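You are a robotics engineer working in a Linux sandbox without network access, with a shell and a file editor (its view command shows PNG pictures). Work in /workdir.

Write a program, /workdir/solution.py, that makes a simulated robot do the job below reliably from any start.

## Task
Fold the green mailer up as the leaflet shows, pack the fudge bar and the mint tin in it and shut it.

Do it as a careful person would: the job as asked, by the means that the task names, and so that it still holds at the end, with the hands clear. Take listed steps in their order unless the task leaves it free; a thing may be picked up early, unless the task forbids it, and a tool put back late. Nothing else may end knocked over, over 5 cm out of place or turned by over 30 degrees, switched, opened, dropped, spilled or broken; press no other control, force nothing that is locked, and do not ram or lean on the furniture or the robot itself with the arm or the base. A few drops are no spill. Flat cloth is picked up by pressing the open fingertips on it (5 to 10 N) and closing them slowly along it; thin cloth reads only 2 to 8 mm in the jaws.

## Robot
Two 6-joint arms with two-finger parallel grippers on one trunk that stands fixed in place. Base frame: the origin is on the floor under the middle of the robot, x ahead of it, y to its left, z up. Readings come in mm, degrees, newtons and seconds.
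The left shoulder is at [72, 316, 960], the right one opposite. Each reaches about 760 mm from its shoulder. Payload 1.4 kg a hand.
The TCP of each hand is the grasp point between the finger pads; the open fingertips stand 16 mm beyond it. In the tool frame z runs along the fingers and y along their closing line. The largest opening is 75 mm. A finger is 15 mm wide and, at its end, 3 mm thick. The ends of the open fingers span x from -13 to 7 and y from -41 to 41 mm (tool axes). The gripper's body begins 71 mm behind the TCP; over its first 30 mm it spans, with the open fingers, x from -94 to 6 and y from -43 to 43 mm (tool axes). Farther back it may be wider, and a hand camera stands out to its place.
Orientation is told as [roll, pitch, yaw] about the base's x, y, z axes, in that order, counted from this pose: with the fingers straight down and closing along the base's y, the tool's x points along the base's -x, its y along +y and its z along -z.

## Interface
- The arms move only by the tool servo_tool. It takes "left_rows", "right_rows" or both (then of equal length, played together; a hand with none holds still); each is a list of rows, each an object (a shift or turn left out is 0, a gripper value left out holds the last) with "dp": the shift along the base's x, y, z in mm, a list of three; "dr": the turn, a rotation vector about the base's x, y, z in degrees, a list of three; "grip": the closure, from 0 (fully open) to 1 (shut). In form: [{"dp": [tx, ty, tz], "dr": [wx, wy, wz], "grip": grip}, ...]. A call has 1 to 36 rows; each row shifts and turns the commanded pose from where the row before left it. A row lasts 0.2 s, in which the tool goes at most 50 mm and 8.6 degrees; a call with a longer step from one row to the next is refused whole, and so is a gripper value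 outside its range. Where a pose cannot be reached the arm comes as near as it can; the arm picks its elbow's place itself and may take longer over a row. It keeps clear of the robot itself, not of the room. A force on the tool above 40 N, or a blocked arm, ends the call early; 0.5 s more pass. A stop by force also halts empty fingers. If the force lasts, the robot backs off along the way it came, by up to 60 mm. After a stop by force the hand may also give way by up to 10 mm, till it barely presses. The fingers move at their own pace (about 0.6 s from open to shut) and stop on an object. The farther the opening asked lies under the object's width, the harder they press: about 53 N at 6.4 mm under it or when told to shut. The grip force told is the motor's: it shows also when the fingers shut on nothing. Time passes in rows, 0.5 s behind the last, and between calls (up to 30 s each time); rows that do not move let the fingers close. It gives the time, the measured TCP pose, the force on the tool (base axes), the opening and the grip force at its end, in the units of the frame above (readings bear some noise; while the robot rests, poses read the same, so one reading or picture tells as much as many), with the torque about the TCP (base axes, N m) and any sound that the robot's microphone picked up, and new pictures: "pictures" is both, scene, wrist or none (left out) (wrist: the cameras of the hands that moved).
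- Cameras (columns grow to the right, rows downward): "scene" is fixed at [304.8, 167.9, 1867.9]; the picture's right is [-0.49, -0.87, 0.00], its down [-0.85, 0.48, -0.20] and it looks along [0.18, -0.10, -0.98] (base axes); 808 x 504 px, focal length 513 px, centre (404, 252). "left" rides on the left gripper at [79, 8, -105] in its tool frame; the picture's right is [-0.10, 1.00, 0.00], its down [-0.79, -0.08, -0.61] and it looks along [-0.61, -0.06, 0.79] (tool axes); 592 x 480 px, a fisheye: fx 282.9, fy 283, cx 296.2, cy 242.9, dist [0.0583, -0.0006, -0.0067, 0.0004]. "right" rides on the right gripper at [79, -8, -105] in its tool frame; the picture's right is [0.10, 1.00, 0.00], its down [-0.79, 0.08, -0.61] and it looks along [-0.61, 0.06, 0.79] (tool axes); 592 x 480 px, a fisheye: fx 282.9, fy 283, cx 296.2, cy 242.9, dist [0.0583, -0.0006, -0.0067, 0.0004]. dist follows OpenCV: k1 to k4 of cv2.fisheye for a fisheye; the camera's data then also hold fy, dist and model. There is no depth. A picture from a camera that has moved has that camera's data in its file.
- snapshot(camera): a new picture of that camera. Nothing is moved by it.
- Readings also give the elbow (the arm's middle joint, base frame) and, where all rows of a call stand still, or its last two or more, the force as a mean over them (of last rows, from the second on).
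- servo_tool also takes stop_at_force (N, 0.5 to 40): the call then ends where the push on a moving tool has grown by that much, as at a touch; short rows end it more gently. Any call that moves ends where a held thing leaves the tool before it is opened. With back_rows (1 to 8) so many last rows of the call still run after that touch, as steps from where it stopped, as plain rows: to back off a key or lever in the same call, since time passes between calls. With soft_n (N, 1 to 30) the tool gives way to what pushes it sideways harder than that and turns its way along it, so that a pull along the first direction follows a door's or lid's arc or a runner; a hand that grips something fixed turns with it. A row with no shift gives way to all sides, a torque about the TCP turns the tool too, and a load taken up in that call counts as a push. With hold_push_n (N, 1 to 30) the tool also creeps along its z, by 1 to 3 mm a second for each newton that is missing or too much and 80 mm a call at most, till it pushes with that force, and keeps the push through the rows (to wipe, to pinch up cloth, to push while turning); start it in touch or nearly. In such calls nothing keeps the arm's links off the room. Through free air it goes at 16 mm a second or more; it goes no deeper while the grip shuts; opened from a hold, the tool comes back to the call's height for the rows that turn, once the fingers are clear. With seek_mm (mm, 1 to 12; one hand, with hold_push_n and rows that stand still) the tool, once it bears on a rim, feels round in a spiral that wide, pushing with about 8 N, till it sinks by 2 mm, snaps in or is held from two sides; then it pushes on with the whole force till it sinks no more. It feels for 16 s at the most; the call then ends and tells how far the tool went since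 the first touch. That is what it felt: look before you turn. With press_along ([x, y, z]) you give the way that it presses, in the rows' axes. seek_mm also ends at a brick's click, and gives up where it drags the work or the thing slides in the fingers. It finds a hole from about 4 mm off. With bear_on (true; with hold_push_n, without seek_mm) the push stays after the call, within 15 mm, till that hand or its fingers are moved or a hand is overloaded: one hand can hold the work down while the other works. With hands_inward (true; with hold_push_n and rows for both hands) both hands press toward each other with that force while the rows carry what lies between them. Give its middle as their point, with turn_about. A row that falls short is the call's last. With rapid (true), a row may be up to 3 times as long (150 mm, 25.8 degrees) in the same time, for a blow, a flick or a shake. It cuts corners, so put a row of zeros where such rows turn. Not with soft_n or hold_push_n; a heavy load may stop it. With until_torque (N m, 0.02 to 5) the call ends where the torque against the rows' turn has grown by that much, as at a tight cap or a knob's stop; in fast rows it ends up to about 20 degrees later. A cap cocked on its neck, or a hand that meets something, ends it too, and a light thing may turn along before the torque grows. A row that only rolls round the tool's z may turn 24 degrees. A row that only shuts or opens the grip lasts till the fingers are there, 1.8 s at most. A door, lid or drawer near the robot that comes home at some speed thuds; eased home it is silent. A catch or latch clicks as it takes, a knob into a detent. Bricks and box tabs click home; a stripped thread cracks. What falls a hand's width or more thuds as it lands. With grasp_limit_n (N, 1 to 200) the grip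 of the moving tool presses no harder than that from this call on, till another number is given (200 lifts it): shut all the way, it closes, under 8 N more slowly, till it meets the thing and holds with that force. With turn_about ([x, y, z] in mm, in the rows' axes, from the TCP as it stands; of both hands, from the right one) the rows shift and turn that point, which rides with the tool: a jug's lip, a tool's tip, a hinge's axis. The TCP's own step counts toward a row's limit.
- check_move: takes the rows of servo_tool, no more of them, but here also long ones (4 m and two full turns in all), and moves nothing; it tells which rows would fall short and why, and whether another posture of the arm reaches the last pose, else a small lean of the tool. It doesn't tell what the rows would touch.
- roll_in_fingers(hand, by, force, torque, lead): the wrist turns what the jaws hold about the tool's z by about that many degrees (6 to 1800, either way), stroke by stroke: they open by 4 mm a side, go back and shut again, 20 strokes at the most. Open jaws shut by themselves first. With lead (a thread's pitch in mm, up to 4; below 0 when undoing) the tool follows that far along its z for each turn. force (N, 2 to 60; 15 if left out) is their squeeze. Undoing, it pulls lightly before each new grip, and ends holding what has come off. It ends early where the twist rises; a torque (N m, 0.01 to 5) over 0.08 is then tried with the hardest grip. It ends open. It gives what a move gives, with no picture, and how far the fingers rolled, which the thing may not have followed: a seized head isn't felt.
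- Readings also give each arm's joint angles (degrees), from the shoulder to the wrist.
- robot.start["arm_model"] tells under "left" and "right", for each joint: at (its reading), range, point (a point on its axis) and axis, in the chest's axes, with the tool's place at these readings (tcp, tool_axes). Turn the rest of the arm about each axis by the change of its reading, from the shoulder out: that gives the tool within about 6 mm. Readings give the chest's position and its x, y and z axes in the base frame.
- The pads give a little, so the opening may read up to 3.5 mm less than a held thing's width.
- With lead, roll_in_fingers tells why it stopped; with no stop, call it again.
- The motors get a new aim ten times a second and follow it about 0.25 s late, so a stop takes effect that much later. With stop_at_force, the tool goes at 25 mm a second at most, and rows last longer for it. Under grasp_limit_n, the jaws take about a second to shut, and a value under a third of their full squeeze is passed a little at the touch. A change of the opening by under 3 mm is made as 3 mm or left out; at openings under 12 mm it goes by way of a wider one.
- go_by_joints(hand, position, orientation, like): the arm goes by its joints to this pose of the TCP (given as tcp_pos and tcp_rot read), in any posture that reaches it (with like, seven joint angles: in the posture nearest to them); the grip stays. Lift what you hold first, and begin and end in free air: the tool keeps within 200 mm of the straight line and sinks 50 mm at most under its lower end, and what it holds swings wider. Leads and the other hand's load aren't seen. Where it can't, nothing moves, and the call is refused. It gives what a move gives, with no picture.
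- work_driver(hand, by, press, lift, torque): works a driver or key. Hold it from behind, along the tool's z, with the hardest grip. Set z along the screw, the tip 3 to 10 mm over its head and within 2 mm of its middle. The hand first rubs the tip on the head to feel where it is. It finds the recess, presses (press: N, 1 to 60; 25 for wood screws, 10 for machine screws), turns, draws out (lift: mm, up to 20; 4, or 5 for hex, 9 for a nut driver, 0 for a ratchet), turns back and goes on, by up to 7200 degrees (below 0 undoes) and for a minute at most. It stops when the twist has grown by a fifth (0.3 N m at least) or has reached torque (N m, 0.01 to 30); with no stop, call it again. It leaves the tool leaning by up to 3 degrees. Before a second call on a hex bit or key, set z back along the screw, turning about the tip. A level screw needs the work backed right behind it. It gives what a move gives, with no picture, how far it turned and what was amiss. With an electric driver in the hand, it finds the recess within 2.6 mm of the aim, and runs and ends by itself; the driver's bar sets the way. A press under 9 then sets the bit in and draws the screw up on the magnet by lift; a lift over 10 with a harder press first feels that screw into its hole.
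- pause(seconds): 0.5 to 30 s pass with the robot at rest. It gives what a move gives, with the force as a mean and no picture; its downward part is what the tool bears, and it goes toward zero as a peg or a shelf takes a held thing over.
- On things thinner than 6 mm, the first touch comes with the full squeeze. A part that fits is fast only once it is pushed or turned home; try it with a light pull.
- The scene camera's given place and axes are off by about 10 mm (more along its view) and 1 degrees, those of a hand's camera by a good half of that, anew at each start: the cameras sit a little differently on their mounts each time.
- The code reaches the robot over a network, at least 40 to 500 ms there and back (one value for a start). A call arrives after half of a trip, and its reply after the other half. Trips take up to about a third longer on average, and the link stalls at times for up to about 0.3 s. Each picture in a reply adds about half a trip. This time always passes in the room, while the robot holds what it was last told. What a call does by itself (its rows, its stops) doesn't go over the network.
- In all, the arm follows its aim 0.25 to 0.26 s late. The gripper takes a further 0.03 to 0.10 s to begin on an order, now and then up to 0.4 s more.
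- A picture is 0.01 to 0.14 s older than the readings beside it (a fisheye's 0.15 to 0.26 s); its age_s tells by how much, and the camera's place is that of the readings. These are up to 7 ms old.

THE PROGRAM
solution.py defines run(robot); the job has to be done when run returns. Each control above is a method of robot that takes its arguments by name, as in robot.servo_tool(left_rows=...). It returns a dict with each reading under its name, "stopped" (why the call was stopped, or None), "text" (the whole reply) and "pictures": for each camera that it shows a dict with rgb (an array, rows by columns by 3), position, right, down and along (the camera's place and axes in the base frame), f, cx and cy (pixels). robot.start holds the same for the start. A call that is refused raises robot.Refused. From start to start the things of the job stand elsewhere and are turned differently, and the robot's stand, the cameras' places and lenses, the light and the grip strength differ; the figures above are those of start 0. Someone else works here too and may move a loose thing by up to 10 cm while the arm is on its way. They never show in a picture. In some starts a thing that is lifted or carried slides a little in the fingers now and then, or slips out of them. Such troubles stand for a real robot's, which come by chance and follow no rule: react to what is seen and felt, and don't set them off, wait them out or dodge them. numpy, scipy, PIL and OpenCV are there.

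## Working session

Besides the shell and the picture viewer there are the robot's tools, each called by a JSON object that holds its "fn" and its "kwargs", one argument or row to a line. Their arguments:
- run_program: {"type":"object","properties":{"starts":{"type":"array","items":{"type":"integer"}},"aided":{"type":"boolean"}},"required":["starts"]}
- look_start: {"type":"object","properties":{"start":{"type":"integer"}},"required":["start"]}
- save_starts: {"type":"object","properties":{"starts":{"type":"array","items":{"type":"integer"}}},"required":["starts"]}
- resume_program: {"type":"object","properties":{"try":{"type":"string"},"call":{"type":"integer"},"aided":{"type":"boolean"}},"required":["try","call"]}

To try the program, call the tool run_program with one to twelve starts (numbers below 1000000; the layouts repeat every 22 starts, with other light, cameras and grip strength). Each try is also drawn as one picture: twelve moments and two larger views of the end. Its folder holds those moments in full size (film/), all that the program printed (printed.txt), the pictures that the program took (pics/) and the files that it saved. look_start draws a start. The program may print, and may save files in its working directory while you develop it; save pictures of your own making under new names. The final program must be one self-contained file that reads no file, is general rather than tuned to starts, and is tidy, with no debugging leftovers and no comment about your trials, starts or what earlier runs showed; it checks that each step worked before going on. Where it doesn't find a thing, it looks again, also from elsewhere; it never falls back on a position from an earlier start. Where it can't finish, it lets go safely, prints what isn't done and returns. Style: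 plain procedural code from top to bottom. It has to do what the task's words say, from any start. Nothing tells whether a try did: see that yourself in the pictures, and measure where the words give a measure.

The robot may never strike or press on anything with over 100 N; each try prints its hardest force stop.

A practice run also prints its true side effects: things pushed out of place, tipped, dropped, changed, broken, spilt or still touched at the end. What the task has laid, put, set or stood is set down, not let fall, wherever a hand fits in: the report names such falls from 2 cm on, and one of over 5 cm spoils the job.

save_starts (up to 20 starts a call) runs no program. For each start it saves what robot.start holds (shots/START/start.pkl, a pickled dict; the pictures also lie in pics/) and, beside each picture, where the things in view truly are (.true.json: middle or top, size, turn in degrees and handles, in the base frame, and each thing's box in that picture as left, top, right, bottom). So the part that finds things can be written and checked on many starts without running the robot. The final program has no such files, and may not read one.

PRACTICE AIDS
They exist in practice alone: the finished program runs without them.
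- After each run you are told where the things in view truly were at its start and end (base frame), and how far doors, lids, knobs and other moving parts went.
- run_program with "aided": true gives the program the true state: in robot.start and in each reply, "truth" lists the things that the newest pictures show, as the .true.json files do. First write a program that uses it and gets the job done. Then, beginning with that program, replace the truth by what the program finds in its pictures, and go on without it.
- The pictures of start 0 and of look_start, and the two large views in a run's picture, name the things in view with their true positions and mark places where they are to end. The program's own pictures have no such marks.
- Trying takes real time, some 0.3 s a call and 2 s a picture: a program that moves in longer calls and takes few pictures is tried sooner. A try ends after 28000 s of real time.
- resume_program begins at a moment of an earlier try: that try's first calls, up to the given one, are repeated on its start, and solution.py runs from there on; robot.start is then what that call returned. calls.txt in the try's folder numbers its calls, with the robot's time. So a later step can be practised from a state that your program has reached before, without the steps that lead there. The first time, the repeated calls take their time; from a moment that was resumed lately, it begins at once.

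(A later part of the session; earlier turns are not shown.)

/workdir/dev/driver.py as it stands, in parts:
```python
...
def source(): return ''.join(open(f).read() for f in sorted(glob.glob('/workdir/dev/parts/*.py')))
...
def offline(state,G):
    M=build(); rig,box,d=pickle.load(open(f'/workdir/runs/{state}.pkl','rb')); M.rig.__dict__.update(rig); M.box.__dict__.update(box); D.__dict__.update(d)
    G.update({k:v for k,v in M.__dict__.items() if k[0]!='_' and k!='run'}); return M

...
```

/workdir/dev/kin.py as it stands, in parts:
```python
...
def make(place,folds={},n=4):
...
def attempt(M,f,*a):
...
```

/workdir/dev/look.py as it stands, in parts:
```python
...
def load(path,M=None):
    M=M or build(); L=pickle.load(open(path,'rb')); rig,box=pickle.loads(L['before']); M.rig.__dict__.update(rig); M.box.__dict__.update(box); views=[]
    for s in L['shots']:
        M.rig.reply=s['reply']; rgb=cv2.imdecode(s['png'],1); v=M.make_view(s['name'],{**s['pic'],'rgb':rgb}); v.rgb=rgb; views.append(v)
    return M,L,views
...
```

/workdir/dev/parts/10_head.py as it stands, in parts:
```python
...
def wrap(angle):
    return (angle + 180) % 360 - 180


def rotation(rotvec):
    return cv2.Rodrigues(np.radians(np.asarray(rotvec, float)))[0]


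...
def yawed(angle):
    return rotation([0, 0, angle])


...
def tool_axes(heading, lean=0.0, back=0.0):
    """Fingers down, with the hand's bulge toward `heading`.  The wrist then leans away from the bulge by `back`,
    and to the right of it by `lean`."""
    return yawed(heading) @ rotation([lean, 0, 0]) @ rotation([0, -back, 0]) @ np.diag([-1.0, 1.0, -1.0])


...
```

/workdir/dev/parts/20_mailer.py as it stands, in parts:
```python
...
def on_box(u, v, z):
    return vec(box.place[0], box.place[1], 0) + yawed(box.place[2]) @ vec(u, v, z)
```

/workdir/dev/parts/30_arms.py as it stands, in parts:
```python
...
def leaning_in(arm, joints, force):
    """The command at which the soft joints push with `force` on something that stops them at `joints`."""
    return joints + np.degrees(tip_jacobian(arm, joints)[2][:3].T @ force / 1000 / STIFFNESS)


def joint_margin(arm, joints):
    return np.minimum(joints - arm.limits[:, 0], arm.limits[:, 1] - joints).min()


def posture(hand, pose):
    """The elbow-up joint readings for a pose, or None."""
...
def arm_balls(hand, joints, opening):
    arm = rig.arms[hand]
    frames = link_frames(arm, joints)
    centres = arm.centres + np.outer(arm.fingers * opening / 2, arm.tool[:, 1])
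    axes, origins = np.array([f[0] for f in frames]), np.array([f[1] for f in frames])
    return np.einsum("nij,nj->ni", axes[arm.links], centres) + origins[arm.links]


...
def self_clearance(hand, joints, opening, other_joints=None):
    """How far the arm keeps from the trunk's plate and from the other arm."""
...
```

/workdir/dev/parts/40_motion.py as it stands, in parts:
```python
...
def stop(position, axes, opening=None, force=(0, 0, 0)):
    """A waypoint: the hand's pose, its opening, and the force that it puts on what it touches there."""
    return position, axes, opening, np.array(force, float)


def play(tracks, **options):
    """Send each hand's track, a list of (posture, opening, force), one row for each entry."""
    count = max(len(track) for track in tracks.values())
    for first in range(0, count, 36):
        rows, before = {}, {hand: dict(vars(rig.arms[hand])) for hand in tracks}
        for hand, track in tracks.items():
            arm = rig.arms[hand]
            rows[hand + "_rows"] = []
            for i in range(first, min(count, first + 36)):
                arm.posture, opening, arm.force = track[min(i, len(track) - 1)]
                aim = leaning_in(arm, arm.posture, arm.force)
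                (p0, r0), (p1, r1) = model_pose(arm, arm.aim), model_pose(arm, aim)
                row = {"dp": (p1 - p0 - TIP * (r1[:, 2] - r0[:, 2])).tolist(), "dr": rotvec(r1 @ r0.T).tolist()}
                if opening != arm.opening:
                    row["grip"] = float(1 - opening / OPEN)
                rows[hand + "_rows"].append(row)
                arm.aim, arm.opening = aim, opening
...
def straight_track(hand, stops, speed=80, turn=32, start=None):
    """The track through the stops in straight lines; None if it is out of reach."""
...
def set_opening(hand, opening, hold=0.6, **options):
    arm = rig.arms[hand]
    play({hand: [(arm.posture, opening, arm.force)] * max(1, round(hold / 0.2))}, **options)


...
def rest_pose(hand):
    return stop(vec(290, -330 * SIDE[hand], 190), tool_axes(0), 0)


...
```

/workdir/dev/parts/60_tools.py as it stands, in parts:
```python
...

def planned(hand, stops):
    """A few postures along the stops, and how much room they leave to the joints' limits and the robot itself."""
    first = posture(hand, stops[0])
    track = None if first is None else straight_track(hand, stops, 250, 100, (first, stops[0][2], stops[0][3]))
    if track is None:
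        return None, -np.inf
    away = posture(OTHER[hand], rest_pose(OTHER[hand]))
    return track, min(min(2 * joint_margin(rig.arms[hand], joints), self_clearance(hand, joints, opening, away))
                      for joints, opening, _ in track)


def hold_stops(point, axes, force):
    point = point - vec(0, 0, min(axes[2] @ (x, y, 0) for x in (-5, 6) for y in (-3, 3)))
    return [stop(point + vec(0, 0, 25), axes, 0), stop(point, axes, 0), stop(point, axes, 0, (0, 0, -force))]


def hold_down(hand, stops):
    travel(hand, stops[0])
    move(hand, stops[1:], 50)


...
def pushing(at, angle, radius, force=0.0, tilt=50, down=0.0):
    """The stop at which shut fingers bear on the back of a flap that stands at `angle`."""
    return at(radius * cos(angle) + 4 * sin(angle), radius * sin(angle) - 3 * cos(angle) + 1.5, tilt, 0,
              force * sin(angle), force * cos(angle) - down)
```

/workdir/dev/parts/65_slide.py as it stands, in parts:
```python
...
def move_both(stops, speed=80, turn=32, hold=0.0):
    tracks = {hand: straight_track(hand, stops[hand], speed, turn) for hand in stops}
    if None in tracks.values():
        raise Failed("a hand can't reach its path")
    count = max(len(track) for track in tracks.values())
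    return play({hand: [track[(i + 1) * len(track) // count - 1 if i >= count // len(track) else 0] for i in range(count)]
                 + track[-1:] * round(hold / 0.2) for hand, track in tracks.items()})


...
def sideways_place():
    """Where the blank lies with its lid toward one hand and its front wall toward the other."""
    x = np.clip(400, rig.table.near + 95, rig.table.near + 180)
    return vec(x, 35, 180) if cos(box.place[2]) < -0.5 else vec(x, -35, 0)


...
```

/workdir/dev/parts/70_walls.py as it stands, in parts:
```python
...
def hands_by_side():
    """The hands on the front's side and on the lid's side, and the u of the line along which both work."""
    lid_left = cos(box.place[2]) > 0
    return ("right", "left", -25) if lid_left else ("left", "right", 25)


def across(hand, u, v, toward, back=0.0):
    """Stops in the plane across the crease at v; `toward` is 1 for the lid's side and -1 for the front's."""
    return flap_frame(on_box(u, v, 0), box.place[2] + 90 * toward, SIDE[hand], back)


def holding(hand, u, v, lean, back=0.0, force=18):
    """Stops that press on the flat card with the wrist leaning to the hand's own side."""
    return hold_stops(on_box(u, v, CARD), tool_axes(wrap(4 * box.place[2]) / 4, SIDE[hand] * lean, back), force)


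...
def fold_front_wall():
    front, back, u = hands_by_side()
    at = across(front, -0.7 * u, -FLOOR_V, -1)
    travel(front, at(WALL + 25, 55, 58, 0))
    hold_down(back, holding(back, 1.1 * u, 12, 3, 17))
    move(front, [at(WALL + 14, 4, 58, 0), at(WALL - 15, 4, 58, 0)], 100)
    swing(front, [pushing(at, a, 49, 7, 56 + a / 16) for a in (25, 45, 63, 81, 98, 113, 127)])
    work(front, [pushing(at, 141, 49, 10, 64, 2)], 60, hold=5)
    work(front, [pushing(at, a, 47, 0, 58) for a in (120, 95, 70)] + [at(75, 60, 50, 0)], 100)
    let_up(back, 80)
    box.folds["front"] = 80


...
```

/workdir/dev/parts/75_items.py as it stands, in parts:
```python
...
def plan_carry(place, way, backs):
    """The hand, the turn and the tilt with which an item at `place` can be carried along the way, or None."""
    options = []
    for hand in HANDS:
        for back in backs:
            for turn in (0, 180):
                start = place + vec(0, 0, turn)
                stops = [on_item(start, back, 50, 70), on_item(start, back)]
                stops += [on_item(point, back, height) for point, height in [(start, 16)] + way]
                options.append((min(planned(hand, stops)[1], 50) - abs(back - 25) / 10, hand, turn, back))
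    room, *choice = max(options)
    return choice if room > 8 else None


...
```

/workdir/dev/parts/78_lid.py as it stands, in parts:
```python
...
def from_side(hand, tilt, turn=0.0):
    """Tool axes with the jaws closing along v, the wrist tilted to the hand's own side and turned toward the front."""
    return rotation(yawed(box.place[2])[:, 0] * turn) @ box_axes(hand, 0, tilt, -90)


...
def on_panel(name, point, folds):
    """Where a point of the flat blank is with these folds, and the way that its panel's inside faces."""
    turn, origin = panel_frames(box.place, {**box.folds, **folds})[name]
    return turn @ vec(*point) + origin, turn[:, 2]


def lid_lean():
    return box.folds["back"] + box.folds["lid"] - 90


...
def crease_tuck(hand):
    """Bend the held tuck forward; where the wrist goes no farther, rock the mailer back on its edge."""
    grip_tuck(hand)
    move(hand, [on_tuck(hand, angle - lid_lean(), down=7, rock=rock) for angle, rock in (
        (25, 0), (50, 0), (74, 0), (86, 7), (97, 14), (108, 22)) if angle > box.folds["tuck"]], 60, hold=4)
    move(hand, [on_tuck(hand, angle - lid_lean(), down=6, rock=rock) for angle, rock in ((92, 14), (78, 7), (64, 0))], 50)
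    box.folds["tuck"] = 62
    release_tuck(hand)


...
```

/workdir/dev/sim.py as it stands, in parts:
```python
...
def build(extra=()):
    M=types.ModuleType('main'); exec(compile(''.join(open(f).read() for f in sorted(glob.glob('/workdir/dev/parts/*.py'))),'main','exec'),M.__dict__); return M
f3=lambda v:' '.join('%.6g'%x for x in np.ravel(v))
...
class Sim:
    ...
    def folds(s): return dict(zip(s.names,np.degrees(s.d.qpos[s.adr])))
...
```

```bash
cd /workdir
cat dev/dryjob.py dev/kin.py; for s in 0 2 3 5 6 8 11 12 13 15 16 17; do grep -h "namespace(near" runs/063_start$s/log.txt | sed "s/np.float64//g;s/np.int64//g;s/^/$s /"; done
```

```text
"""kinematic dry run of the whole job on saved starts, with every step taken as successful"""
import sys; sys.path.insert(0,'/workdir/dev')
import json,numpy as np,types,time,traceback
from kin import make,attempt
def dry(n,first=0,last=None,verbose=False):
    T=json.load(open(f'/workdir/shots/{n}/pics/000_scene.true.json'))['things']
    for c in('left','right'): T+=json.load(open(f'/workdir/shots/{n}/pics/000_{c}.true.json'))['things']
    T={t['name']:np.array([*t['centre'][:2],t['yaw']],float) for t in T if 'yaw' in t and 'centre' in t}
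    M=make(T['green mailer'],n=n); st=M.rig.robot.start
    M.map_table([M.make_view(c,st['pictures'][c]) for c in('scene','left','right')])
    M.rig.items={k:T[k] for k in M.ITEMS}
    M.take_views=lambda *a:[]; M.fit_item=lambda name,views:M.rig.items[name]; M.grip_card=lambda h,f:M.set_opening(h,0)
    M.width_now=lambda h:48 if M.rig.arms[h].opening==0 else M.rig.arms[h].opening
    seat=M.seat_tabs; M.seat_tabs=lambda h:(seat(h),True)[1]
    out=['%d near%d far%d %d..%d'%(n,M.rig.table.near,M.rig.table.far,M.rig.table.right,M.rig.table.left)]
    for i,s in list(enumerate(M.job()))[first:last]:
        for k in range(s.tries):
            if s.is_done(): break
            t=time.time(); r=attempt(M,s.action,*s.arguments)
            if 'FAIL' in r or verbose: out.append('[%d %s %s]'%(i,s.action.__name__,r))
            else: out.append('%d:j%.0f/g%.0f'%(i,min(w[0] for w in M.worst.values()),min(w[2] for w in M.worst.values())))
            if s.action==M.put_aside and 'FAIL' not in r: out.append('->%s'%M.rig.items[s.arguments[0]].round().astype(int).tolist())
            if 'FAIL' in r: return ' '.join(out)
            for h in M.HANDS:
                r=attempt(M,M.rest,h)
                if 'FAIL' in r: out.append('[%d rest %s]'%(i,h)); return ' '.join(out)
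        else:
            if not s.is_done(): out.append('[%d never done]'%i); break
    return ' '.join(out)
if __name__=='__main__':
    from multiprocessing import Pool
    a=sys.argv[1].split(':'); first,last=int(a[0] or 0),(int(a[1]) if a[1] else None)
    with Pool(2) as p:
        for r in p.starmap(dry,[(int(n),first,last) for n in sys.argv[2:]]): print(r)
"""kinematic dry run: reach, joint margin and guard clearance of stage functions"""
import sys; sys.path.insert(0,'/workdir/dev')
import pickle,types,numpy as np
from driver import build
def make(place,folds={},n=4):
    M=build(); st=pickle.load(open(f'/workdir/shots/{n}/start.pkl','rb')); M.get_ready(types.SimpleNamespace(start=st)); M.rig.fixtures=np.zeros((0,3))
    M.box.place=np.array(place,float); M.box.folds.update(folds); M.rig.reply=dict(st); M.worst={}
    def play(tracks,**k):
        fr=sys._getframe(1)
        while fr.f_code.co_name in('move','travel','set_opening','rest','work','hold_down','let_up','move_both','lift_edge','swing','bear_down'): fr=fr.f_back
        for i in range(max(map(len,tracks.values()))):
            for h,t in tracks.items():
                a=M.rig.arms[h]; a.posture,a.opening,a.force=t[min(i,len(t)-1)]; a.aim=M.leaning_in(a,a.posture,a.force)
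                M.rig.reply[h+'_joint angles']=np.insert(a.posture,2,0); M.rig.reply[h+'_width']=a.opening
            for h in tracks:
                a=M.rig.arms[h]; w=M.worst.setdefault(fr.f_code.co_name,[99,0,99,0])
                jm,sc=M.joint_margin(a,a.aim),M.self_clearance(h,a.aim,a.opening)
                if jm<w[0]: w[:2]=jm,'%s%d'%(h[0],np.argmin(np.minimum(a.aim-a.limits[:,0],a.limits[:,1]-a.aim))+1)
                if sc<w[2]: w[2:]=sc,fr.f_lineno
        return ''
    M.play=play; M.locate=lambda *a,**k:None
    for h in M.HANDS: a=M.rig.arms[h]; a.aim=a.posture=M.posture(h,M.rest_pose(h))
    return M
def attempt(M,f,*a):
    M.worst={}
    try: f(*a)
    except M.Failed as e:
        tb=e.__traceback__; L=[]
        while tb: L.append(tb.tb_lineno); tb=tb.tb_next
        return 'FAIL%s'%L[1:3]
    return ' '.join('j%.0f%s/g%.0f'%(w[0],w[1],w[2]) for w in M.worst.values())
0 namespace(near=(330.0), far=(805), right=(-485), left=(635))
2 namespace(near=(275.0), far=(760), right=(-480), left=(640))
3 namespace(near=(185.0), far=(605), right=(-435), left=(700))
5 namespace(near=(170.0), far=(665), right=(-535), left=(590))
6 namespace(near=(230.0), far=(710), right=(-530), left=(590))
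8 namespace(near=(240.0), far=(745), right=(-595), left=(555))
11 namespace(near=(230.0), far=(685), right=(-645), left=(485))
12 namespace(near=(290.0), far=(775), right=(-440), left=(690))
13 namespace(near=(275.0), far=(765), right=(-545), left=(585))
15 namespace(near=(230.0), far=(685), right=(-535), left=(590))
16 namespace(near=(280.0), far=(725), right=(-635), left=(490))
17 namespace(near=(280.0), far=(740), right=(-485), left=(640))
```

```bash
cd /workdir && for s in 0 2 5 6 8 11 13 15 16 17; do echo "== $s"; awk '/^-- /{st=$2} /LOCATE/{printf "%s:%s ", st, $5}' runs/063_start$s/log.txt; echo; done
```

```text
== 0
:475,256,-158 1:475,256,-158 2:449,152,-169 2:425,48,179 5:425,48,179 6:428,71,175 7:428,71,175 8:404,-3,-91 9:405,-3,-91 10:408,-4,-91 11:395,-17,-95 11:385,-12,-95 11:403,2,-88 
== 2
:407,110,-79 0:406,110,-79 1:406,110,-79 2:390,37,-49 2:391,-12,-24 2:389,-39,-2 5:388,-38,-2 6:389,-40,-3 7:390,-41,-3 8:395,-5,-90 9:395,-3,-90 10:398,-4,-90 11:407,-6,-89 12:393,-7,-92 12:392,-11,-93 12:375,7,-89 
== 5
:332,-17,-85 0:332,-17,-85 1:332,-17,-85 2:314,-42,-52 2:312,-50,-20 2:325,-44,-5 5:325,-40,-6 6:323,-61,-2 7:323,-61,-2 7:323,-61,-2 7:323,-61,-2 
== 6
:443,129,-144 0:443,129,-144 1:443,129,-144 1:443,129,-144 2:412,75,-167 2:396,39,-179 5:396,40,-179 6:397,43,-179 7:397,43,-179 8:396,-1,-91 9:396,-1,-90 10:398,-1,-91 11:406,1,-89 12:400,0,-91 13:400,3,-91 14:401,3,-91 15:400,3,-91 16:402,3,-90 17:405,4,-90 18:412,8,-89 
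== 8
:491,-112,-1 0:491,-112,-1 1:491,-112,-1 2:415,-41,3 5:415,-42,3 6:414,-43,3 7:415,-43,3 8:397,-4,-90 9:400,-3,-89 10:404,-4,-89 11:402,-4,-89 11:411,-2,-88 12:397,-0,-91 13:397,0,-91 14:398,0,-91 14:398,0,-91 14:397,0,-91 14:397,0,-91 14:398,0,-91 
== 11
:414,-57,-97 0:414,-57,-97 2:395,-65,-73 2:384,-68,-45 2:379,-56,-17 2:385,-43,-4 5:385,-43,-4 6:385,-48,-4 7:385,-49,-4 8:395,3,-89 9:393,3,-89 10:393,2,-89 11:380,-10,-93 11:379,-10,-91 11:382,-9,-92 
== 13
:393,41,-74 0:393,41,-74 1:393,41,-74 2:369,-13,-39 2:359,-52,-8 2:390,-35,-2 5:390,-32,-3 6:390,-35,-3 7:390,-35,-3 8:395,-4,-90 9:396,-3,-90 10:397,-4,-90 11:403,-3,-89 12:407,-8,-90 13:407,-8,-90 14:406,-11,-89 15:404,-10,-90 16:405,-10,-91 17:406,-9,-91 17:406,-9,-92 17:407,-9,-93 
== 15
:412,22,-61 0:411,22,-61 1:411,22,-61 2:396,-26,-27 2:384,-38,-3 5:383,-35,-3 6:383,-37,-3 7:383,-37,-3 8:394,-3,-89 9:394,-3,-89 10:394,-4,-89 11:374,-20,-94 11:370,-15,-94 11:390,2,-89 
== 16
:502,-85,7 0:502,-85,6 2:398,-37,1 5:398,-37,1 6:402,-42,1 7:403,-41,2 8:399,10,-90 9:390,2,-90 10:394,2,-89 11:404,4,-88 12:375,8,-89 12:376,8,-88 12:395,-1,-90 13:395,-1,-90 14:394,-3,-90 15:393,-3,-90 16:395,-3,-89 17:397,-4,-89 17:396,-8,-91 17:395,-12,-93 
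== 17
:445,123,-66 1:445,123,-66 2:419,47,-41 2:404,-13,-16 2:401,-38,-3 5:401,-35,-3 6:401,-38,-3 7:401,-38,-3 8:392,-8,-90 9:394,-8,-89 10:394,-9,-89 11:400,-6,-87 11:382,-22,-91 11:375,-17,-94 
```

```bash
cd /workdir && for s in 0 2 3 5 6 8 11 12 13 15 16 17; do grep -h -E "^(left|right) \[" runs/063_start$s/log.txt | cut -c1-75 | sed "s/^/$s /"; done; grep -A14 -- "-- 17 " runs/063_start13/log.txt | cut -c1-200; python3 - <<'EOF'
import pickle
st=pickle.load(open('/workdir/shots/13/start.pkl','rb'))
for h in('left','right'): print(st['arm_model'][h]['range'])
EOF
```

```text
0 left [-0.4 -0.7  1.3  1.7 -0.8  3.2] [2.  2.4 0.7] [-0.1  0.1  1.3] [-0.3  
0 right [-0.6  0.3 -0.1  3.8 -1.3  0.7] [ 1.1 -3.5 -0.2] [-1.6 -0.2  0.9] [-3
2 left [-0.6 -0.4  1.1  2.6 -1.2 -0.7] [6.  1.3 0.4] [-0.4 -0.6  0.6] [ 4.5 -
2 right [-0.4  1.  -0.4  1.9 -0.6 -0.9] [-3.5 -1.4  2.2] [ 1.1 -0.4 -0.7] [-3
3 left [ 0.  -0.6  1.8 -2.7  0.3 -3. ] [ 2.1 -0.   3.6] [-0.5 -0.9 -1.1] [-9.
3 right [ 0.1  0.4 -0.3 -0.   0.8 -4.7] [-1.1  3.6 -0.6] [-0.   1.  -0.4] [-6
5 left [-0.1  0.2  0.1  3.8  0.3 -1.4] [ 2.3  0.6 -0.5] [-1.  -0.1  2.3] [-9.
5 right [-0.1 -0.1  0.2  2.6 -0.4 -2.7] [ 1.1 -2.5 -2.2] [ 0.5  0.7 -0.5] [ 1
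6 left [ 0.1 -0.7  0.8  1.5  3.5 -2.1] [ 3.6 -4.7 -1.2] [ 1.3 -0.2 -0.2] [-3.
6 right [ 0.3  0.1  1.  -1.4  1.  -1.4] [-4.1  4.9  5.1] [ 0.7 -0.6  0.5] [-5
8 left [-0.4 -0.3  0.3 -2.2 -0.2 -1.2] [-4.3 -2.2 -1.7] [ 0.2 -1.  -1.3] [-3.
8 right [-0.7 -0.4  0.8 -1.6 -1.  -0.7] [ 2.5 -0.2  1. ] [ 0.3  0.7 -0.6] [ 5
11 left [-0.4  0.5  0.5  0.1 -0.7  3.3] [-2.3  2.2  4. ] [ 0.3 -0.1 -0.2] [-0.
11 right [-0.7 -0.3  0.9  0.5 -1.4 -0.2] [ 0.2 -4.3  0.9] [ 0.4  0.7 -0.2] [-0
12 left [-0.6 -0.1  0.3 -0.7 -1.3  0.1] [0.9 0.3 0.8] [-0.6 -0.2 -0. ] [-3.6 -
12 right [-0.4  0.   0.4 -1.  -0.7 -2.8] [-0.5  0.4  1.2] [ 0.3  0.4 -1.8] [10
13 left [-0.3 -0.2  1.2  0.6 -1.4  0.1] [ 3.1 -0.9  2.8] [ 0.6 -0.3  0.1] [ 8.
13 right [-0.1  0.6 -0.7  3.2  2.9 -2. ] [-1.9  2.3 -1.4] [ 0.3  0.3 -0.1] [-1
15 left [-0.3 -0.1  0.3  1.   0.5 -1.4] [-3.9  0.6 -0.6] [-0.3 -0.4 -0.1] [ 1.
15 right [-0.6  0.6 -1.7  6.3 -1.8 -0.3] [ 8.7 -2.4 -7.8] [-0.3  0.7 -0.9] [-2
16 left [-0.   0.8 -1.8  4.6  0.5 -0.5] [ 2.3  0.  -3.7] [-2.6 -0.7  2.9] [-3.
16 right [ 0.1  2.9 -1.9  3.2  1.1 -2.8] [ 1.5 -0.9 16.2] [-0.9 -3.3  7.1] [ 8
17 left [-0.3 -0.2  0.8 -1.  -1.1  1.6] [-2.6  2.6  3.1] [ 0.1  0.4 -0.5] [3.4
17 right [-0.6  1.9 -1.4  3.9  1.3 -0.4] [5.1 0.6 3.2] [ 2.   2.7 -2.5] [-1.1 
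-- 17 folding the tuck
375 grip_tuck:1532 r @80,55,254 e5,-0,2 F1,-7,-4 w49.7/0 
376 grip_tuck:1533 r @21,57,201 e3,0,5 F1,-0,0 w49.7/0 
377 grip_card:975 r @21,57,198 e3,-0,2 F-0,1,1 w2.3/24 
378 grip_tuck:1535 r @22,57,197 e4,-0,0 F2,-1,7 w2.3/25 box412,0,-90/z1,t0 
PRINT While folding the tuck: the right hand can't reach its path.
379 let_go:465 r @28,53,173 e10,-5,-24 F0,0,0 w16.4/0 box412,0,-90 
380 draw_back:473 r @77,52,275 e1,-1,1 F0,-2,-1 w16.4/0 
382 withdraw:493 r @321,-110,189 e-1,1,-1 F-0,3,1 w0.0/22 
385 LOCATE n=3 cpu1 406,-9,-91 err 2.3,-4.4,-0.1 L=-1/-0 T=3/1  share 0.94 
386 grip_tuck:1532 r @78,54,253 e3,-0,1 F1,-4,-3 w49.9/0 
387 grip_tuck:1533 r @18,58,200 e0,2,4 F0,2,1 w49.9/0 
388 grip_card:975 r @19,57,197 e1,1,0 F-1,1,2 w2.3/25 box413,0,-91 T=3 fudg415,30,178,3,0 mint417,-37,179,3,0 
389 grip_tuck:1535 r @20,58,194 e2,1,-2 F-0,3,8 w2.3/25 box413,0,-91/z1,t0 
PRINT While folding the tuck: the right hand can't reach its path.
[[-148.0, 173.0], [-88.0, 118.0], [0.0, 0.0], [2.0, 175.0], [-88.0, 88.0], [2.0, 178.0], [-118.0, 118.0]]
[[-148.0, 173.0], [-88.0, 118.0], [0.0, 0.0], [2.0, 175.0], [-88.0, 88.0], [2.0, 178.0], [-118.0, 118.0]]
```

```bash
cd /workdir && cat > /tmp/t1.py <<'EOF'
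import sys; sys.path.insert(0,'/workdir/dev')
import driver, numpy as np
M=driver.offline('063_start13/s17',globals())
print(box.place,{k:round(v) for k,v in box.folds.items() if k in('back','lid','tuck')})
for a in rig.arms.values(): a.limits=a.limits*1.0; a.true_limits=a.limits.copy(); a.limits[3]=(-120,120)
def ot(hand, angle, tilt, down=0.0, rock=0.0):
    axes, edge = from_side(hand, tilt, lid_lean() + angle - rock), on_box(0, FLOOR_V + 1.5, 0)
    rocked = rotation(-rock * yawed(box.place[2])[:, 0])
    point = edge + rocked @ (on_panel("tuck", (SIDE[hand] * 18, TUCK_V + 22, 1.5), {"tuck": angle})[0] - edge)
    return stop(point, axes, 0, -down * rocked[:, 2])
for place in ((406,-9,-91),(380,0,-90),(395,0,-95),(395,0,-85),(430,0,-90),(395,40,-90)):
  box.place=np.array(place,float)
  for hand in HANDS[::-1]:
    out=[]
    for tilt,rock in ((46,22),(46,30),(52,22),(40,22)):
        st=[ot(hand,a,tilt,7,r*rock/22) for a,r in ((0,0),(25,0),(50,0),(74,0),(86,7),(97,14),(108,22))]
        tr,_=planned(hand,st)
        out.append('%d/%d: %s'%(tilt,rock,None if tr is None else (tr[-1][0][3:].round(),leaning_in(rig.arms[hand],tr[-1][0],tr[-1][2])[3].round())))
    print(place,hand[0],*out)
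EOF
python3 /tmp/t1.py | sed 's/array//g;s/np.float64//g'
```

```text
[405.1  -9.6 -90.7] {'back': 90, 'lid': -1, 'tuck': 2}
(406, -9, -91) r 46/22: (([-86.,  73., -85.]), (-84.0)) 46/30: (([-72.,  70., -81.]), (-70.0)) 52/22: (([-87.,  63., -86.]), (-84.0)) 40/22: (([-86.,  82., -85.]), (-83.0))
(406, -9, -91) l 46/22: (([-83.,  78., -87.]), (-81.0)) 46/30: (([-69.,  75., -83.]), (-67.0)) 52/22: (([-83.,  68., -88.]), (-81.0)) 40/22: (([-82.,  87., -87.]), (-80.0))
(380, 0, -90) r 46/22: (([-89.,  75., -85.]), (-87.0)) 46/30: (([-75.,  72., -81.]), (-73.0)) 52/22: (([-90.,  66., -85.]), (-87.0)) 40/22: (([-88.,  85., -85.]), (-86.0))
(380, 0, -90) l 46/22: (([-88.,  80., -87.]), (-86.0)) 46/30: (([-74.,  77., -83.]), (-71.0)) 52/22: (([-89.,  71., -87.]), (-86.0)) 40/22: (([-87.,  90., -87.]), (-85.0))
(395, 0, -95) r 46/22: (([-88.,  80., -85.]), (-86.0)) 46/30: (([-74.,  77., -80.]), (-72.0)) 52/22: (([-89.,  71., -85.]), (-86.0)) 40/22: (([-87.,  90., -85.]), (-84.0))
(395, 0, -95) l 46/22: (([-85.,  72., -88.]), (-82.0)) 46/30: (([-70.,  70., -84.]), (-68.0)) 52/22: (([-84.,  63., -88.]), (-82.0)) 40/22: (([-84.,  81., -88.]), (-82.0))
(395, 0, -85) r 46/22: (([-86.,  67., -86.]), (-83.0)) 46/30: (([-71.,  65., -82.]), (-69.0)) 52/22: (([-86.,  58., -86.]), (-83.0)) 40/22: (([-85.,  76., -86.]), (-83.0))
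(395, 0, -85) l 46/22: (([-87.,  85., -87.]), (-85.0)) 46/30: (([-73.,  82., -82.]), (-71.0)) 52/22: (([-88.,  76., -87.]), (-85.0)) 40/22: (([-86.,  95., -87.]), (-83.0))
(430, 0, -90) r 46/22: (([-82.,  71., -86.]), (-79.0)) 46/30: (([-68.,  68., -82.]), (-66.0)) 52/22: (([-82.,  62., -86.]), (-79.0)) 40/22: (([-81.,  80., -85.]), (-79.0))
(430, 0, -90) l 46/22: (([-81.,  76., -88.]), (-78.0)) 46/30: (([-67.,  73., -84.]), (-64.0)) 52/22: (([-81.,  67., -88.]), (-78.0)) 40/22: (([-80.,  85., -87.]), (-78.0))
(395, 40, -90) r 46/22: (([-83.,  79., -85.]), (-81.0)) 46/30: (([-70.,  76., -80.]), (-67.0)) 52/22: (([-84.,  70., -85.]), (-81.0)) 40/22: (([-82.,  88., -85.]), (-80.0))
(395, 40, -90) l 46/22: (([-89.,  72., -88.]), (-87.0)) 46/30: (([-74.,  70., -84.]), (-72.0)) 52/22: (([-89.,  63., -88.]), (-87.0)) 40/22: (([-89.,  82., -88.]), (-87.0))
```

```bash
cd /workdir && cat > /tmp/t2.py <<'EOF'
import sys; sys.path.insert(0,'/workdir/dev')
import driver, numpy as np
M=driver.offline('063_start5/s07',globals())
front, back, u = hands_by_side()
print(box.place,front,back,u)
at = across(front, -0.7 * u, -FLOOR_V, -1)
fr=[at(WALL + 25, 55, 58, 0),at(WALL - 15, 4, 58, 0)]+[pushing(at, a, 49, 7, 56 + a / 16) for a in (25, 45, 63, 81, 98, 113, 127)]+[pushing(at, 141, 49, 10, 64, 2)]
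for x in (323,345,370,400,425):
  box.place[0]=x
  for hu,bk,fu in ((1.1,17,-0.7),(1.1,8,-0.7),(1.1,0,-0.7),(0.4,17,-1.4),(0.4,8,-1.4),(0,8,-1.8)):
    at = across(front, fu * u, -FLOOR_V, -1)
    fr=[at(WALL + 25, 55, 58, 0),at(WALL - 15, 4, 58, 0)]+[pushing(at, a, 49, 7, 56 + a / 16) for a in (25, 45, 63, 81, 98, 113, 127)]+[pushing(at, 141, 49, 10, 64, 2)]
    st=holding(back, hu * u, 12, 3, bk)
    tr=straight_track(back,st,50,32,(posture(back,st[0]),0,np.zeros(3)))
    aims=[leaning_in(rig.arms[back],j,f) for j,o,f in tr]
    ft=planned(front,fr)[0]
    print(x,hu,bk,np.array([self_clearance(back,a,0) for a in aims]).round()[[2,3,4,5,-1]], round(min(self_clearance(front,leaning_in(rig.arms[front],j,f),0,aims[-1]) for j,o,f in ft)),round(min(self_clearance(front,j,0,tr[-1][0]) for j,o,f in ft)))
EOF
python3 /tmp/t2.py
```

```text
[323.1 -61.3  -2.3] right left -25
323 1.1 17 [ -3.  -4.  -7.  -9. -23.] 13 17
323 1.1 8 [19. 16. 13. 10. -2.] 6 8
323 1.1 0 [40. 36. 33. 30. 18.] -2 0
323 0.4 17 [14. 14. 11.  9. -6.] 12 17
323 0.4 8 [35. 33. 30. 27. 15.] 5 8
323 0 8 [45. 43. 40. 37. 24.] 4 8
345 1.1 17 [19. 18. 16. 13. -2.] 11 17
345 1.1 8 [39. 37. 34. 32. 19.] 4 8
345 1.1 0 [60. 57. 54. 51. 40.] -3 0
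345 0.4 17 [36. 36. 33. 31. 14.] 10 17
345 0.4 8 [56. 54. 52. 49. 36.] 3 8
345 0 8 [66. 64. 62. 59. 46.] 2 8
370 1.1 17 [44. 44. 41. 38. 22.] 9 18
370 1.1 8 [64. 62. 59. 57. 43.] 2 8
370 1.1 0 [84. 81. 79. 76. 64.] -5 1
370 0.4 17 [62. 61. 59. 56. 38.] 7 18
370 0.4 8 [81. 79. 77. 74. 60.] 1 8
370 0 8 [91. 90. 87. 84. 70.] 0 8
400 1.1 17 [74. 74. 71. 68. 50.] 6 18
400 1.1 8 [93. 92. 89. 87. 72.] 0 8
400 1.1 0 [112. 111. 108. 106.  94.] -6 1
400 0.4 17 [92. 92. 89. 86. 67.] 4 18
400 0.4 8 [111. 110. 107. 104.  89.] -2 8
400 0 8 [112. 112. 112. 112.  99.] -3 9
425 1.1 17 [99. 99. 96. 93. 74.] 3 18
425 1.1 8 [112. 112. 112. 112.  97.] -3 8
425 1.1 0 [112. 112. 112. 112. 112.] -7 1
425 0.4 17 [112. 112. 112. 111.  91.] 1 18
425 0.4 8 [112. 112. 112. 112. 112.] -4 9
425 0 8 [112. 112. 112. 112. 112.] -5 9
```

```bash
cd /workdir && python3 - <<'EOF'
import re
def sub(f,a,b):
    s=open(f).read(); assert s.count(a)==1,(f,a,s.count(a)); open(f,'w').write(s.replace(a,b))
P='/workdir/dev/parts/'
sub(P+'40_motion.py','''    arm = rig.arms[hand]
    play({hand: [(arm.posture, opening, arm.force)] * max(1, round(hold / 0.2))}, **options)
''','''    """Move the fingers.  A hand that pushes creeps on meanwhile, as rows that stand still would take its push away."""
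    arm = rig.arms[hand]
    play({hand: [(arm.posture, opening, arm.force * (1.02 + 0.02 * row)) for row in range(round(hold / 0.2))]}, **options)
''')
sub(P+'78_lid.py','(25, 0), (50, 0), (74, 0), (86, 7), (97, 14), (108, 22))','(25, 0), (50, 0), (72, 0), (85, 9), (97, 18), (108, 27))')
sub(P+'78_lid.py','((92, 14), (78, 7), (64, 0))','((92, 17), (78, 8), (64, 0))')
sub(P+'65_slide.py','x = np.clip(400, rig.table.near + 95, rig.table.near + 180)','x = max(min(400, rig.table.far - SIDE_EDGE - 25), rig.table.near + 95)')
sub(P+'65_slide.py','''    return play({hand: [track[(i + 1) * len(track) // count - 1 if i >= count // len(track) else 0] for i in range(count)]
                 + track''','''    play({hand: [track[max(0, (i + 1) * len(track) // count - 1)] for i in range(count)]
          + track''')
sub(P+'60_tools.py','''    """A few postures along the stops, and how much room they leave to the joints' limits and the robot itself."""
    first = posture(hand, stops[0])
    track = None if first is None else straight_track(hand, stops, 250, 100, (first, stops[0][2], stops[0][3]))
    if track is None:
        return None, -np.inf
    away = posture(OTHER[hand], rest_pose(OTHER[hand]))
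    return track, min(min(2 * joint_margin(rig.arms[hand], joints), self_clearance(hand, joints, opening, away))
                      for joints, opening, _ in track)
''','''    """How much room a way through the stops leaves to the joints' limits and to the robot itself."""
    arm, first = rig.arms[hand], posture(hand, stops[0])
    track = None if first is None else straight_track(hand, stops, 250, 100, (first, stops[0][2], stops[0][3]))
    if track is None:
        return -np.inf
    away = posture(OTHER[hand], rest_pose(OTHER[hand]))
    aims = [(leaning_in(arm, joints, force), opening) for joints, opening, force in track]
    return min(min(2 * joint_margin(arm, aim), self_clearance(hand, aim, opening, away)) for aim, opening in aims)


def roomy(hand, choices):
    """The first of these lists of stops that leaves enough room, or else the one that leaves the most."""
    return max(choices, key=lambda stops: min(elbow_room(hand, stops), 14))
''')
sub(P+'60_tools.py','def planned(hand, stops):','def elbow_room(hand, stops):')
sub(P+'75_items.py','planned(hand, stops)[1]','elbow_room(hand, stops)')
sub(P+'70_walls.py','hold_down(back, holding(back, 1.1 * u, 12, 3, 17))','hold_down(back, roomy(back, [holding(back, k * u, 12, 3, tilt) for k, tilt in ((1.1, 23), (1.1, 17), (0.4, 17), (-0.4, 17))]))')
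EOF
cat > dev/monte.py <<'EOF'
"""kinematic Monte Carlo of single steps with perturbed box places and arm offsets"""
import sys; sys.path.insert(0,'/workdir/dev')
import numpy as np,types,collections
from kin import make,attempt
E=lambda h,a:{h+' back ear':a,h+' front ear':a}
S=lambda h:{h+' '+p:90 for p in('outer','top','inner','front ear','back ear')}
def state(i,r):
    f={}
    if i==6: f.update(floor=3,front=r.uniform(14,28),back=6)
    if i>=7: f.update(front=r.uniform(14,28),back=r.uniform(68,86),lid=r.uniform(-2,4))
    if i>=8: f.update(front=r.uniform(74,88))
    if i>=10: f.update(E('left',92))
    if i>=11: f.update(E('right',92))
    if i>=12: f.update(S('right'),front=90,back=90)
    if i>=13: f.update(S('left'))
    if i>=15: f.update(tuck=r.uniform(-3,5))
    if i>=16: f['right wing']=100
    if i>=17: f['left wing']=100
    if i>=18: f['tuck']=r.uniform(54,68)
    return f
def one(i,seed):
    r=np.random.default_rng(seed*100+i)
    if i<=8:
        flip=r.random()<.3; place=(r.uniform(325,445),(35 if flip else -35)+r.uniform(-35,35),(180 if flip else 0)+r.uniform(-8,8))
    else: place=(r.uniform(372,435),r.uniform(-22,22),-90+r.uniform(-6,6))
    M=make(place,state(i,r),n=int(r.integers(20)))
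    for h,a in M.rig.arms.items():
        a.offsets=r.normal(0,1,6)*[.5,.8,1,2.7,1.6,2.3]+[0,0,0,1,0,0]; a.shift=r.normal(0,3,3); a.aim=a.posture=M.posture(h,M.rest_pose(h))
    near=np.clip(place[0]-r.uniform(80,200),165,335); far=max(near+430,place[0]+240)
    M.rig.table=types.SimpleNamespace(near=near,far=far,left=600,right=-500)
    M.rig.fixtures=np.mgrid[far:far+1,-450:451:25,20:321:25].reshape(3,-1).T.astype(float)
    if i>=12: M.box.latched={'right'}
    M.grip_card=lambda h,f:M.set_opening(h,0); M.width_now=lambda h:9 if M.rig.arms[h].opening==0 else M.rig.arms[h].opening
    seat=M.seat_tabs; M.seat_tabs=lambda h:(seat(h),True)[1]
    s=M.job()[i]; res=attempt(M,s.action,*s.arguments); W=dict(M.worst)
    if 'FAIL' not in res:
        for h in M.HANDS:
            q=attempt(M,M.rest,h)
            if 'FAIL' in q: res='FAIL rest '+h
    return i,seed,np.round(place),res,min(W.values(),key=lambda w:w[0])[:2] if W else (99,0),min(W.values(),key=lambda w:w[2])[2:] if W else (99,0)
if __name__=='__main__':
    from multiprocessing import Pool
    import driver; L=driver.source().split('\n'); N=int(sys.argv[1])
    with Pool(2) as p:
        for i in map(int,sys.argv[2:]):
            R=p.starmap(one,[(i,s) for s in range(N)]); F=[r for r in R if 'FAIL' in r[3]]
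            print('step',i,'fails',len(F),'/',N,*[(r[1],r[2].tolist(),r[3]) for r in F[:5]])
            print('   joint',*['%.0f%s%s'%(*r[4],r[2].astype(int).tolist()) for r in sorted(R,key=lambda r:r[4][0])[:4]])
            print('   guard',*['%.0f@%d%s'%(*r[5],r[2].astype(int).tolist()) for r in sorted(R,key=lambda r:r[5][0])[:6]],'n<2:',sum(r[5][0]<2 for r in R),flush=True)
EOF
export OMP_NUM_THREADS=1 OPENBLAS_NUM_THREADS=1; time python3 dev/monte.py 40 5 6 7 8 9 10 11 12 15 16 17 18
```

```text
step 5 fails 0 / 40
   joint 4l4[437, 20, 182] 9r4[439, -12, -6] 10r4[435, -61, -3] 11r4[433, -30, 7]
   guard 7@1163[335, -24, -6] 10@1155[334, -62, 7] 20@1167[328, 59, 184] 22@1155[337, 13, 178] 23@1155[350, -21, 6] 24@1155[331, -53, 3] n<2: 0
step 6 fails 0 / 40
   joint 11l4[410, -32, -8] 12r4[431, 44, 188] 14r4[425, 25, 188] 17l4[377, -6, -5]
   guard -3@1181[350, 6, 173] -3@1181[334, -38, 4] 6@1193[329, -47, -5] 12@1193[331, -40, -3] 23@1193[330, -61, -1] 23@1193[349, -2, -5] n<2: 2
step 7 fails 0 / 40
   joint 6l4[343, -68, 3] 6l4[330, -66, 5] 12l4[346, -35, 6] 13l4[380, -45, 6]
   guard -4@1209[343, -68, 3] -1@1209[421, -65, 7] 0@1209[382, -35, 4] 4@1209[380, -45, 6] 4@1209[370, -17, 5] 5@1209[426, 21, 182] n<2: 3
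step 8 fails 0 / 40
   joint 8r4[402, 4, 181] 9l4[339, -28, -7] 10l4[426, -14, -6] 10l4[358, -14, -2]
   guard -19@1226[339, -28, -7] -14@1226[326, -13, 0] -11@1229[342, -42, 2] -9@1229[328, -18, 5] 1@1226[351, -55, -8] 2@1226[343, 28, 183] n<2: 6
step 9 fails 0 / 40
   joint 16l4[398, 15, -96] 16l4[393, 15, -91] 17l4[394, -16, -91] 18l4[397, -8, -89]
   guard 9@1291[390, 4, -88] 11@1291[399, 12, -90] 14@1291[393, 15, -91] 16@1291[381, -6, -88] 16@1291[392, -6, -96] 16@1291[416, -15, -89] n<2: 0
step 10 fails 0 / 40
   joint 14r4[378, -20, -95] 15r4[405, 20, -88] 15r4[403, 3, -90] 17r4[380, -11, -90]
   guard 12@1291[387, 5, -95] 13@1291[387, -18, -87] 14@1291[433, -17, -92] 15@1291[380, -11, -90] 16@1291[431, 1, -87] 18@1291[401, 18, -85] n<2: 0
step 11 fails 0 / 40
   joint 17r4[379, 18, -84] 18r4[419, -22, -89] 18r4[384, -1, -90] 18r4[382, -15, -90]
   guard 4@1332[432, -2, -93] 8@1332[403, -3, -95] 9@1333[421, -18, -88] 12@1333[400, -5, -93] 13@1332[422, 5, -94] 13@1333[415, -11, -91] n<2: 0
step 12 fails 0 / 40
   joint 13l4[384, -10, -96] 18l4[402, 15, -85] 18l4[379, 15, -86] 18l4[390, 11, -93]
   guard 4@1332[402, 16, -93] 7@1332[435, 11, -91] 10@1332[423, -21, -90] 12@1333[404, -5, -92] 12@1333[434, -13, -91] 14@1332[409, -7, -88] n<2: 0
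step 15 fails 1 / 40 (2, [429.0, -20.0, -84.0], 'FAIL[1562, 441]')
   joint 2l4[411, 20, -94] 4r4[419, 7, -86] 5r4[413, -18, -84] 6l4[392, 21, -93]
   guard 25@1564[414, -18, -85] 31@1564[408, 17, -92] 31@1564[387, 7, -92] 33@1564[401, 11, -88] 33@1565[412, 21, -87] 38@1564[420, 16, -95] n<2: 0
step 16 fails 0 / 40
   joint 4l4[428, 1, -94] 9l4[426, -21, -95] 11l4[408, -3, -95] 11l4[405, 6, -96]
   guard 30@1566[416, -4, -90] 30@1564[421, -2, -91] 34@1564[383, -7, -93] 35@1564[385, 21, -89] 36@1564[435, -20, -84] 37@1564[428, 1, -94] n<2: 0
step 17 fails 1 / 40 (3, [431.0, -13.0, -84.0], 'FAIL[1585, 1538]')
   joint 6r4[410, -3, -86] 8r4[382, -21, -92] 8r4[373, 22, -94] 9r4[427, -10, -85]
   guard 58@1586[373, 22, -94] 62@1586[375, 12, -89] 62@1586[386, 4, -93] 63@1586[373, -12, -91] 68@1586[387, 7, -94] 68@1586[379, -6, -87] n<2: 0
step 18 fails 0 / 40
   joint 17r4[396, 16, -96] 17r4[392, 3, -91] 18r3[374, -15, -93] 18r4[409, -2, -86]
   guard 61@1612[374, -15, -93] 66@1612[392, 22, -93] 72@1612[388, -19, -90] 72@1612[386, 19, -91] 73@1612[406, 21, -94] 74@1612[387, -21, -92] n<2: 0
real	7m27.880s
user	14m3.145s
sys	0m28.402s
```

```bash
cd /workdir && python3 - <<'EOF'
import sys; sys.path.insert(0,'dev')
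import driver
L=driver.source().split('\n')
for n in (1181,1193,1209,1226,1229,1291,1332,1562,441,1585,1538): print(n,L[n-1].strip()[:150])
EOF
for s in 0 2 6 8 11 13 15 16 17; do echo "== $s"; awk '/^-- 7 /{p=1} /^-- 8 /{p=0} p' runs/063_start$s/log.txt | grep -E "fold_front_wall:1204" | cut -c1-200; done
```

```text
1181 move(back, [at(length + 14, 5, 50, 0), at(length - 16, 5, 50, 0)])
1193 move(front, [stop(hold[1][0] + vec(0, 0, 10), hold[1][1]), hold[2]], 120)
1209 swing(front, [pushing(at, a, 49, 7, 56 + a / 16) for a in (25, 45, 63, 81, 98, 113, 127)])
1226 move(hand, [grasp(box.place, 0)], 100)
1229 move(hand, [grasp(place, 3) for place in way] + [grasp(goal, 0)], 100, 40)
1291 move(hand, [stop(approach[1], axes[0])], 100)
1332 work(hand, [crank(92, roll, 40, 12, lean, 42, 5, opening) for roll, lean, opening in ((25, 35, 0), (45, 18, 0), (65, 5, 30), (80, 0, 66))], 80)
1562 travel(hand, sweeping(0, 0, 85, 25))
441 raise Failed(f"the {hand} hand finds no way to its place")
1585 grip_tuck(hand)
1538 travel(hand, on_tuck(hand, box.folds["tuck"], 50, away=80))
== 0
139 fold_front_wall:1204 l @-12,-23,32 e6,-2,-3 F-0,-5,8 w0.0/42 r @30,12,3 e3,0,-2 F-0,2,17 w0.0/39 rfe=-7 F=138 lfe=-7 
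== 2
162 fold_front_wall:1204 r @18,-21,31 e0,0,-4 F-0,-5,7 w0.0/29 l @-33,9,4 e-6,-3,-0 F-0,2,18 w0.0/22 lfe=-6 F=138 rfe=-6 
== 6
160 fold_front_wall:1204 l @-15,-25,31 e2,-4,-3 F-0,-5,8 w0.0/0 r @30,11,4 e3,-1,-1 F1,2,18 w0.0/45 rfe=-8 F=139 lfe=-8 
== 8
142 fold_front_wall:1204 r @14,-22,33 e-4,-2,-2 F-0,-6,8 w0.0/0 l @-31,11,4 e-3,-1,-1 F0,2,18 w0.0/0 lfe=-11 F=140 rfe=-11 
== 11
159 fold_front_wall:1204 r @16,-23,34 e-2,-2,-1 F1,-4,8 w0.0/46 l @-32,11,4 e-5,-1,-1 F-0,2,18 w0.0/46 rfe=-6 lfe=-6 F=138 
== 13
162 fold_front_wall:1204 r @15,-21,30 e-3,-0,-4 F-1,-5,8 w0.0/0 l @-31,9,5 e-4,-3,0 F-0,1,19 w0.2/0 rfe=-9 F=139 lfe=-9 
== 15
152 fold_front_wall:1204 r @15,-21,30 e-2,-1,-5 F-0,-4,6 w0.0/31 l @-32,11,3 e-4,-1,-2 F-0,2,19 w0.0/0 lfe=-4 rfe=-4 F=137 
== 16
129 fold_front_wall:1204 r @17,-21,29 e-1,0,-5 F2,-4,7 w0.0/40 l @-31,12,1 e-4,-0,-4 F-0,3,16 w0.0/0 lfe=-6 F=138 rfe=-6 
== 17
149 fold_front_wall:1204 r @16,-22,32 e-1,-1,-3 F1,-5,7 w0.0/29 l @-31,9,7 e-4,-3,2 F-1,4,19 w0.0/36 F=138 rfe=-7 lfe=-7 
```

```bash
cd /workdir && cat > /tmp/t3.py <<'EOF'
import sys; sys.path.insert(0,'/workdir/dev')
import driver, numpy as np
M=driver.offline('063_start5/s07',globals())
front, back, u = hands_by_side()
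for a in rig.arms.values(): a.offsets=np.array([0,0,0,1.,0,0])
for place in ((400,-35,0),(400,-35,6),(400,-65,6),(400,-5,-6),(430,-65,6)):
  box.place=np.array(place,float); print(place)
  for hd,hv,lean,bk,fu,fb in ((1,12,3,17,17,0),(1,12,3,23,17,0),(0,12,3,23,17,0),(0,12,3,28,17,0),(0,12,6,23,17,0),(0,12,3,23,30,0),(0,12,3,23,17,-8),(0,12,3,23,17,8),(0,17,3,23,17,0)):
    at = across(front, fu, -FLOOR_V, -1, fb)
    fr=[at(WALL - 15, 4, 58, 0)]+[pushing(at, a, 49, 7, 56 + a / 16) for a in (25, 45, 63, 81, 98, 113, 127)]+[pushing(at, 141, 49, 10, 64, 2)]
    st=hold_stops(on_box(-27, hv, CARD), tool_axes(hd*wrap(4 * box.place[2]) / 4, SIDE[back] * lean, bk), 18)
    jb=posture(back,st[2]); res=[]
    for s in fr:
        jf=leaning_in(rig.arms[front],posture(front,s),s[3]); ab=leaning_in(rig.arms[back],jb,vec(*-0.5*s[3][:2],-18))
        A,B=arm_balls(front,jf,0),arm_balls(back,ab,0); d=np.linalg.norm(A[:,None]-B,axis=2)-rig.arms[front].radii[:,None]-rig.arms[back].radii
        res.append((round(d.min()),*map(int,np.unravel_index(d.argmin(),d.shape))))
    print('  ',hd,hv,lean,bk,fu,fb,min(res),res.index(min(res)),'room',round(elbow_room(back,st)),round(elbow_room(front,fr)))
EOF
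python3 /tmp/t3.py
```

```text
(400, -35, 0)
   1 12 3 17 17 0 (6, 11, 22) 6 room 47 49
   1 12 3 23 17 0 (14, 11, 22) 6 room 34 49
   0 12 3 23 17 0 (14, 11, 22) 6 room 34 49
   0 12 3 28 17 0 (23, 11, 22) 6 room 26 49
   0 12 6 23 17 0 (20, 11, 22) 6 room 33 49
   0 12 3 23 30 0 (22, 11, 22) 6 room 34 49
   0 12 3 23 17 -8 (15, 11, 22) 6 room 34 47
   0 12 3 23 17 8 (13, 11, 22) 6 room 34 52
   0 17 3 23 17 0 (18, 11, 22) 6 room 34 49
(400, -35, 6)
   1 12 3 17 17 0 (6, 11, 22) 6 room 45 48
   1 12 3 23 17 0 (14, 11, 22) 6 room 32 48
   0 12 3 23 17 0 (13, 11, 22) 6 room 33 48
   0 12 3 28 17 0 (23, 11, 22) 6 room 25 48
   0 12 6 23 17 0 (19, 11, 22) 6 room 32 48
   0 12 3 23 30 0 (21, 11, 22) 6 room 33 48
   0 12 3 23 17 -8 (14, 11, 22) 6 room 33 49
   0 12 3 23 17 8 (12, 11, 22) 6 room 33 49
   0 17 3 23 17 0 (17, 11, 22) 6 room 32 48
(400, -65, 6)
   1 12 3 17 17 0 (5, 11, 22) 6 room 45 48
   1 12 3 23 17 0 (12, 11, 22) 6 room 34 48
   0 12 3 23 17 0 (12, 11, 22) 6 room 34 48
   0 12 3 28 17 0 (21, 11, 22) 6 room 28 48
   0 12 6 23 17 0 (17, 11, 22) 6 room 33 48
   0 12 3 23 30 0 (20, 11, 22) 6 room 34 48
   0 12 3 23 17 -8 (13, 11, 22) 6 room 34 40
   0 12 3 23 17 8 (10, 11, 22) 6 room 34 48
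   0 17 3 23 17 0 (15, 11, 22) 6 room 33 48
(400, -5, -6)
   1 12 3 17 17 0 (6, 11, 22) 6 room 50 54
   1 12 3 23 17 0 (16, 11, 22) 6 room 36 54
   0 12 3 23 17 0 (17, 11, 22) 6 room 34 54
   0 12 3 28 17 0 (25, 11, 22) 6 room 25 54
   0 12 6 23 17 0 (23, 11, 22) 6 room 33 54
   0 12 3 23 30 0 (24, 11, 22) 6 room 34 54
   0 12 3 23 17 -8 (18, 11, 22) 6 room 34 49
   0 12 3 23 17 8 (15, 11, 22) 6 room 34 63
   0 17 3 23 17 0 (20, 11, 22) 6 room 35 54
(430, -65, 6)
   1 12 3 17 17 0 (2, 11, 22) 6 room 74 48
   1 12 3 23 17 0 (10, 11, 22) 6 room 62 48
   0 12 3 23 17 0 (9, 11, 22) 6 room 62 48
   0 12 3 28 17 0 (20, 11, 22) 6 room 55 48
   0 12 6 23 17 0 (15, 11, 22) 6 room 62 48
   0 12 3 23 30 0 (19, 11, 22) 6 room 62 48
   0 12 3 23 17 -8 (11, 11, 22) 6 room 62 21
   0 12 3 23 17 8 (8, 11, 22) 6 room 62 48
   0 17 3 23 17 0 (13, 11, 22) 6 room 62 48
```

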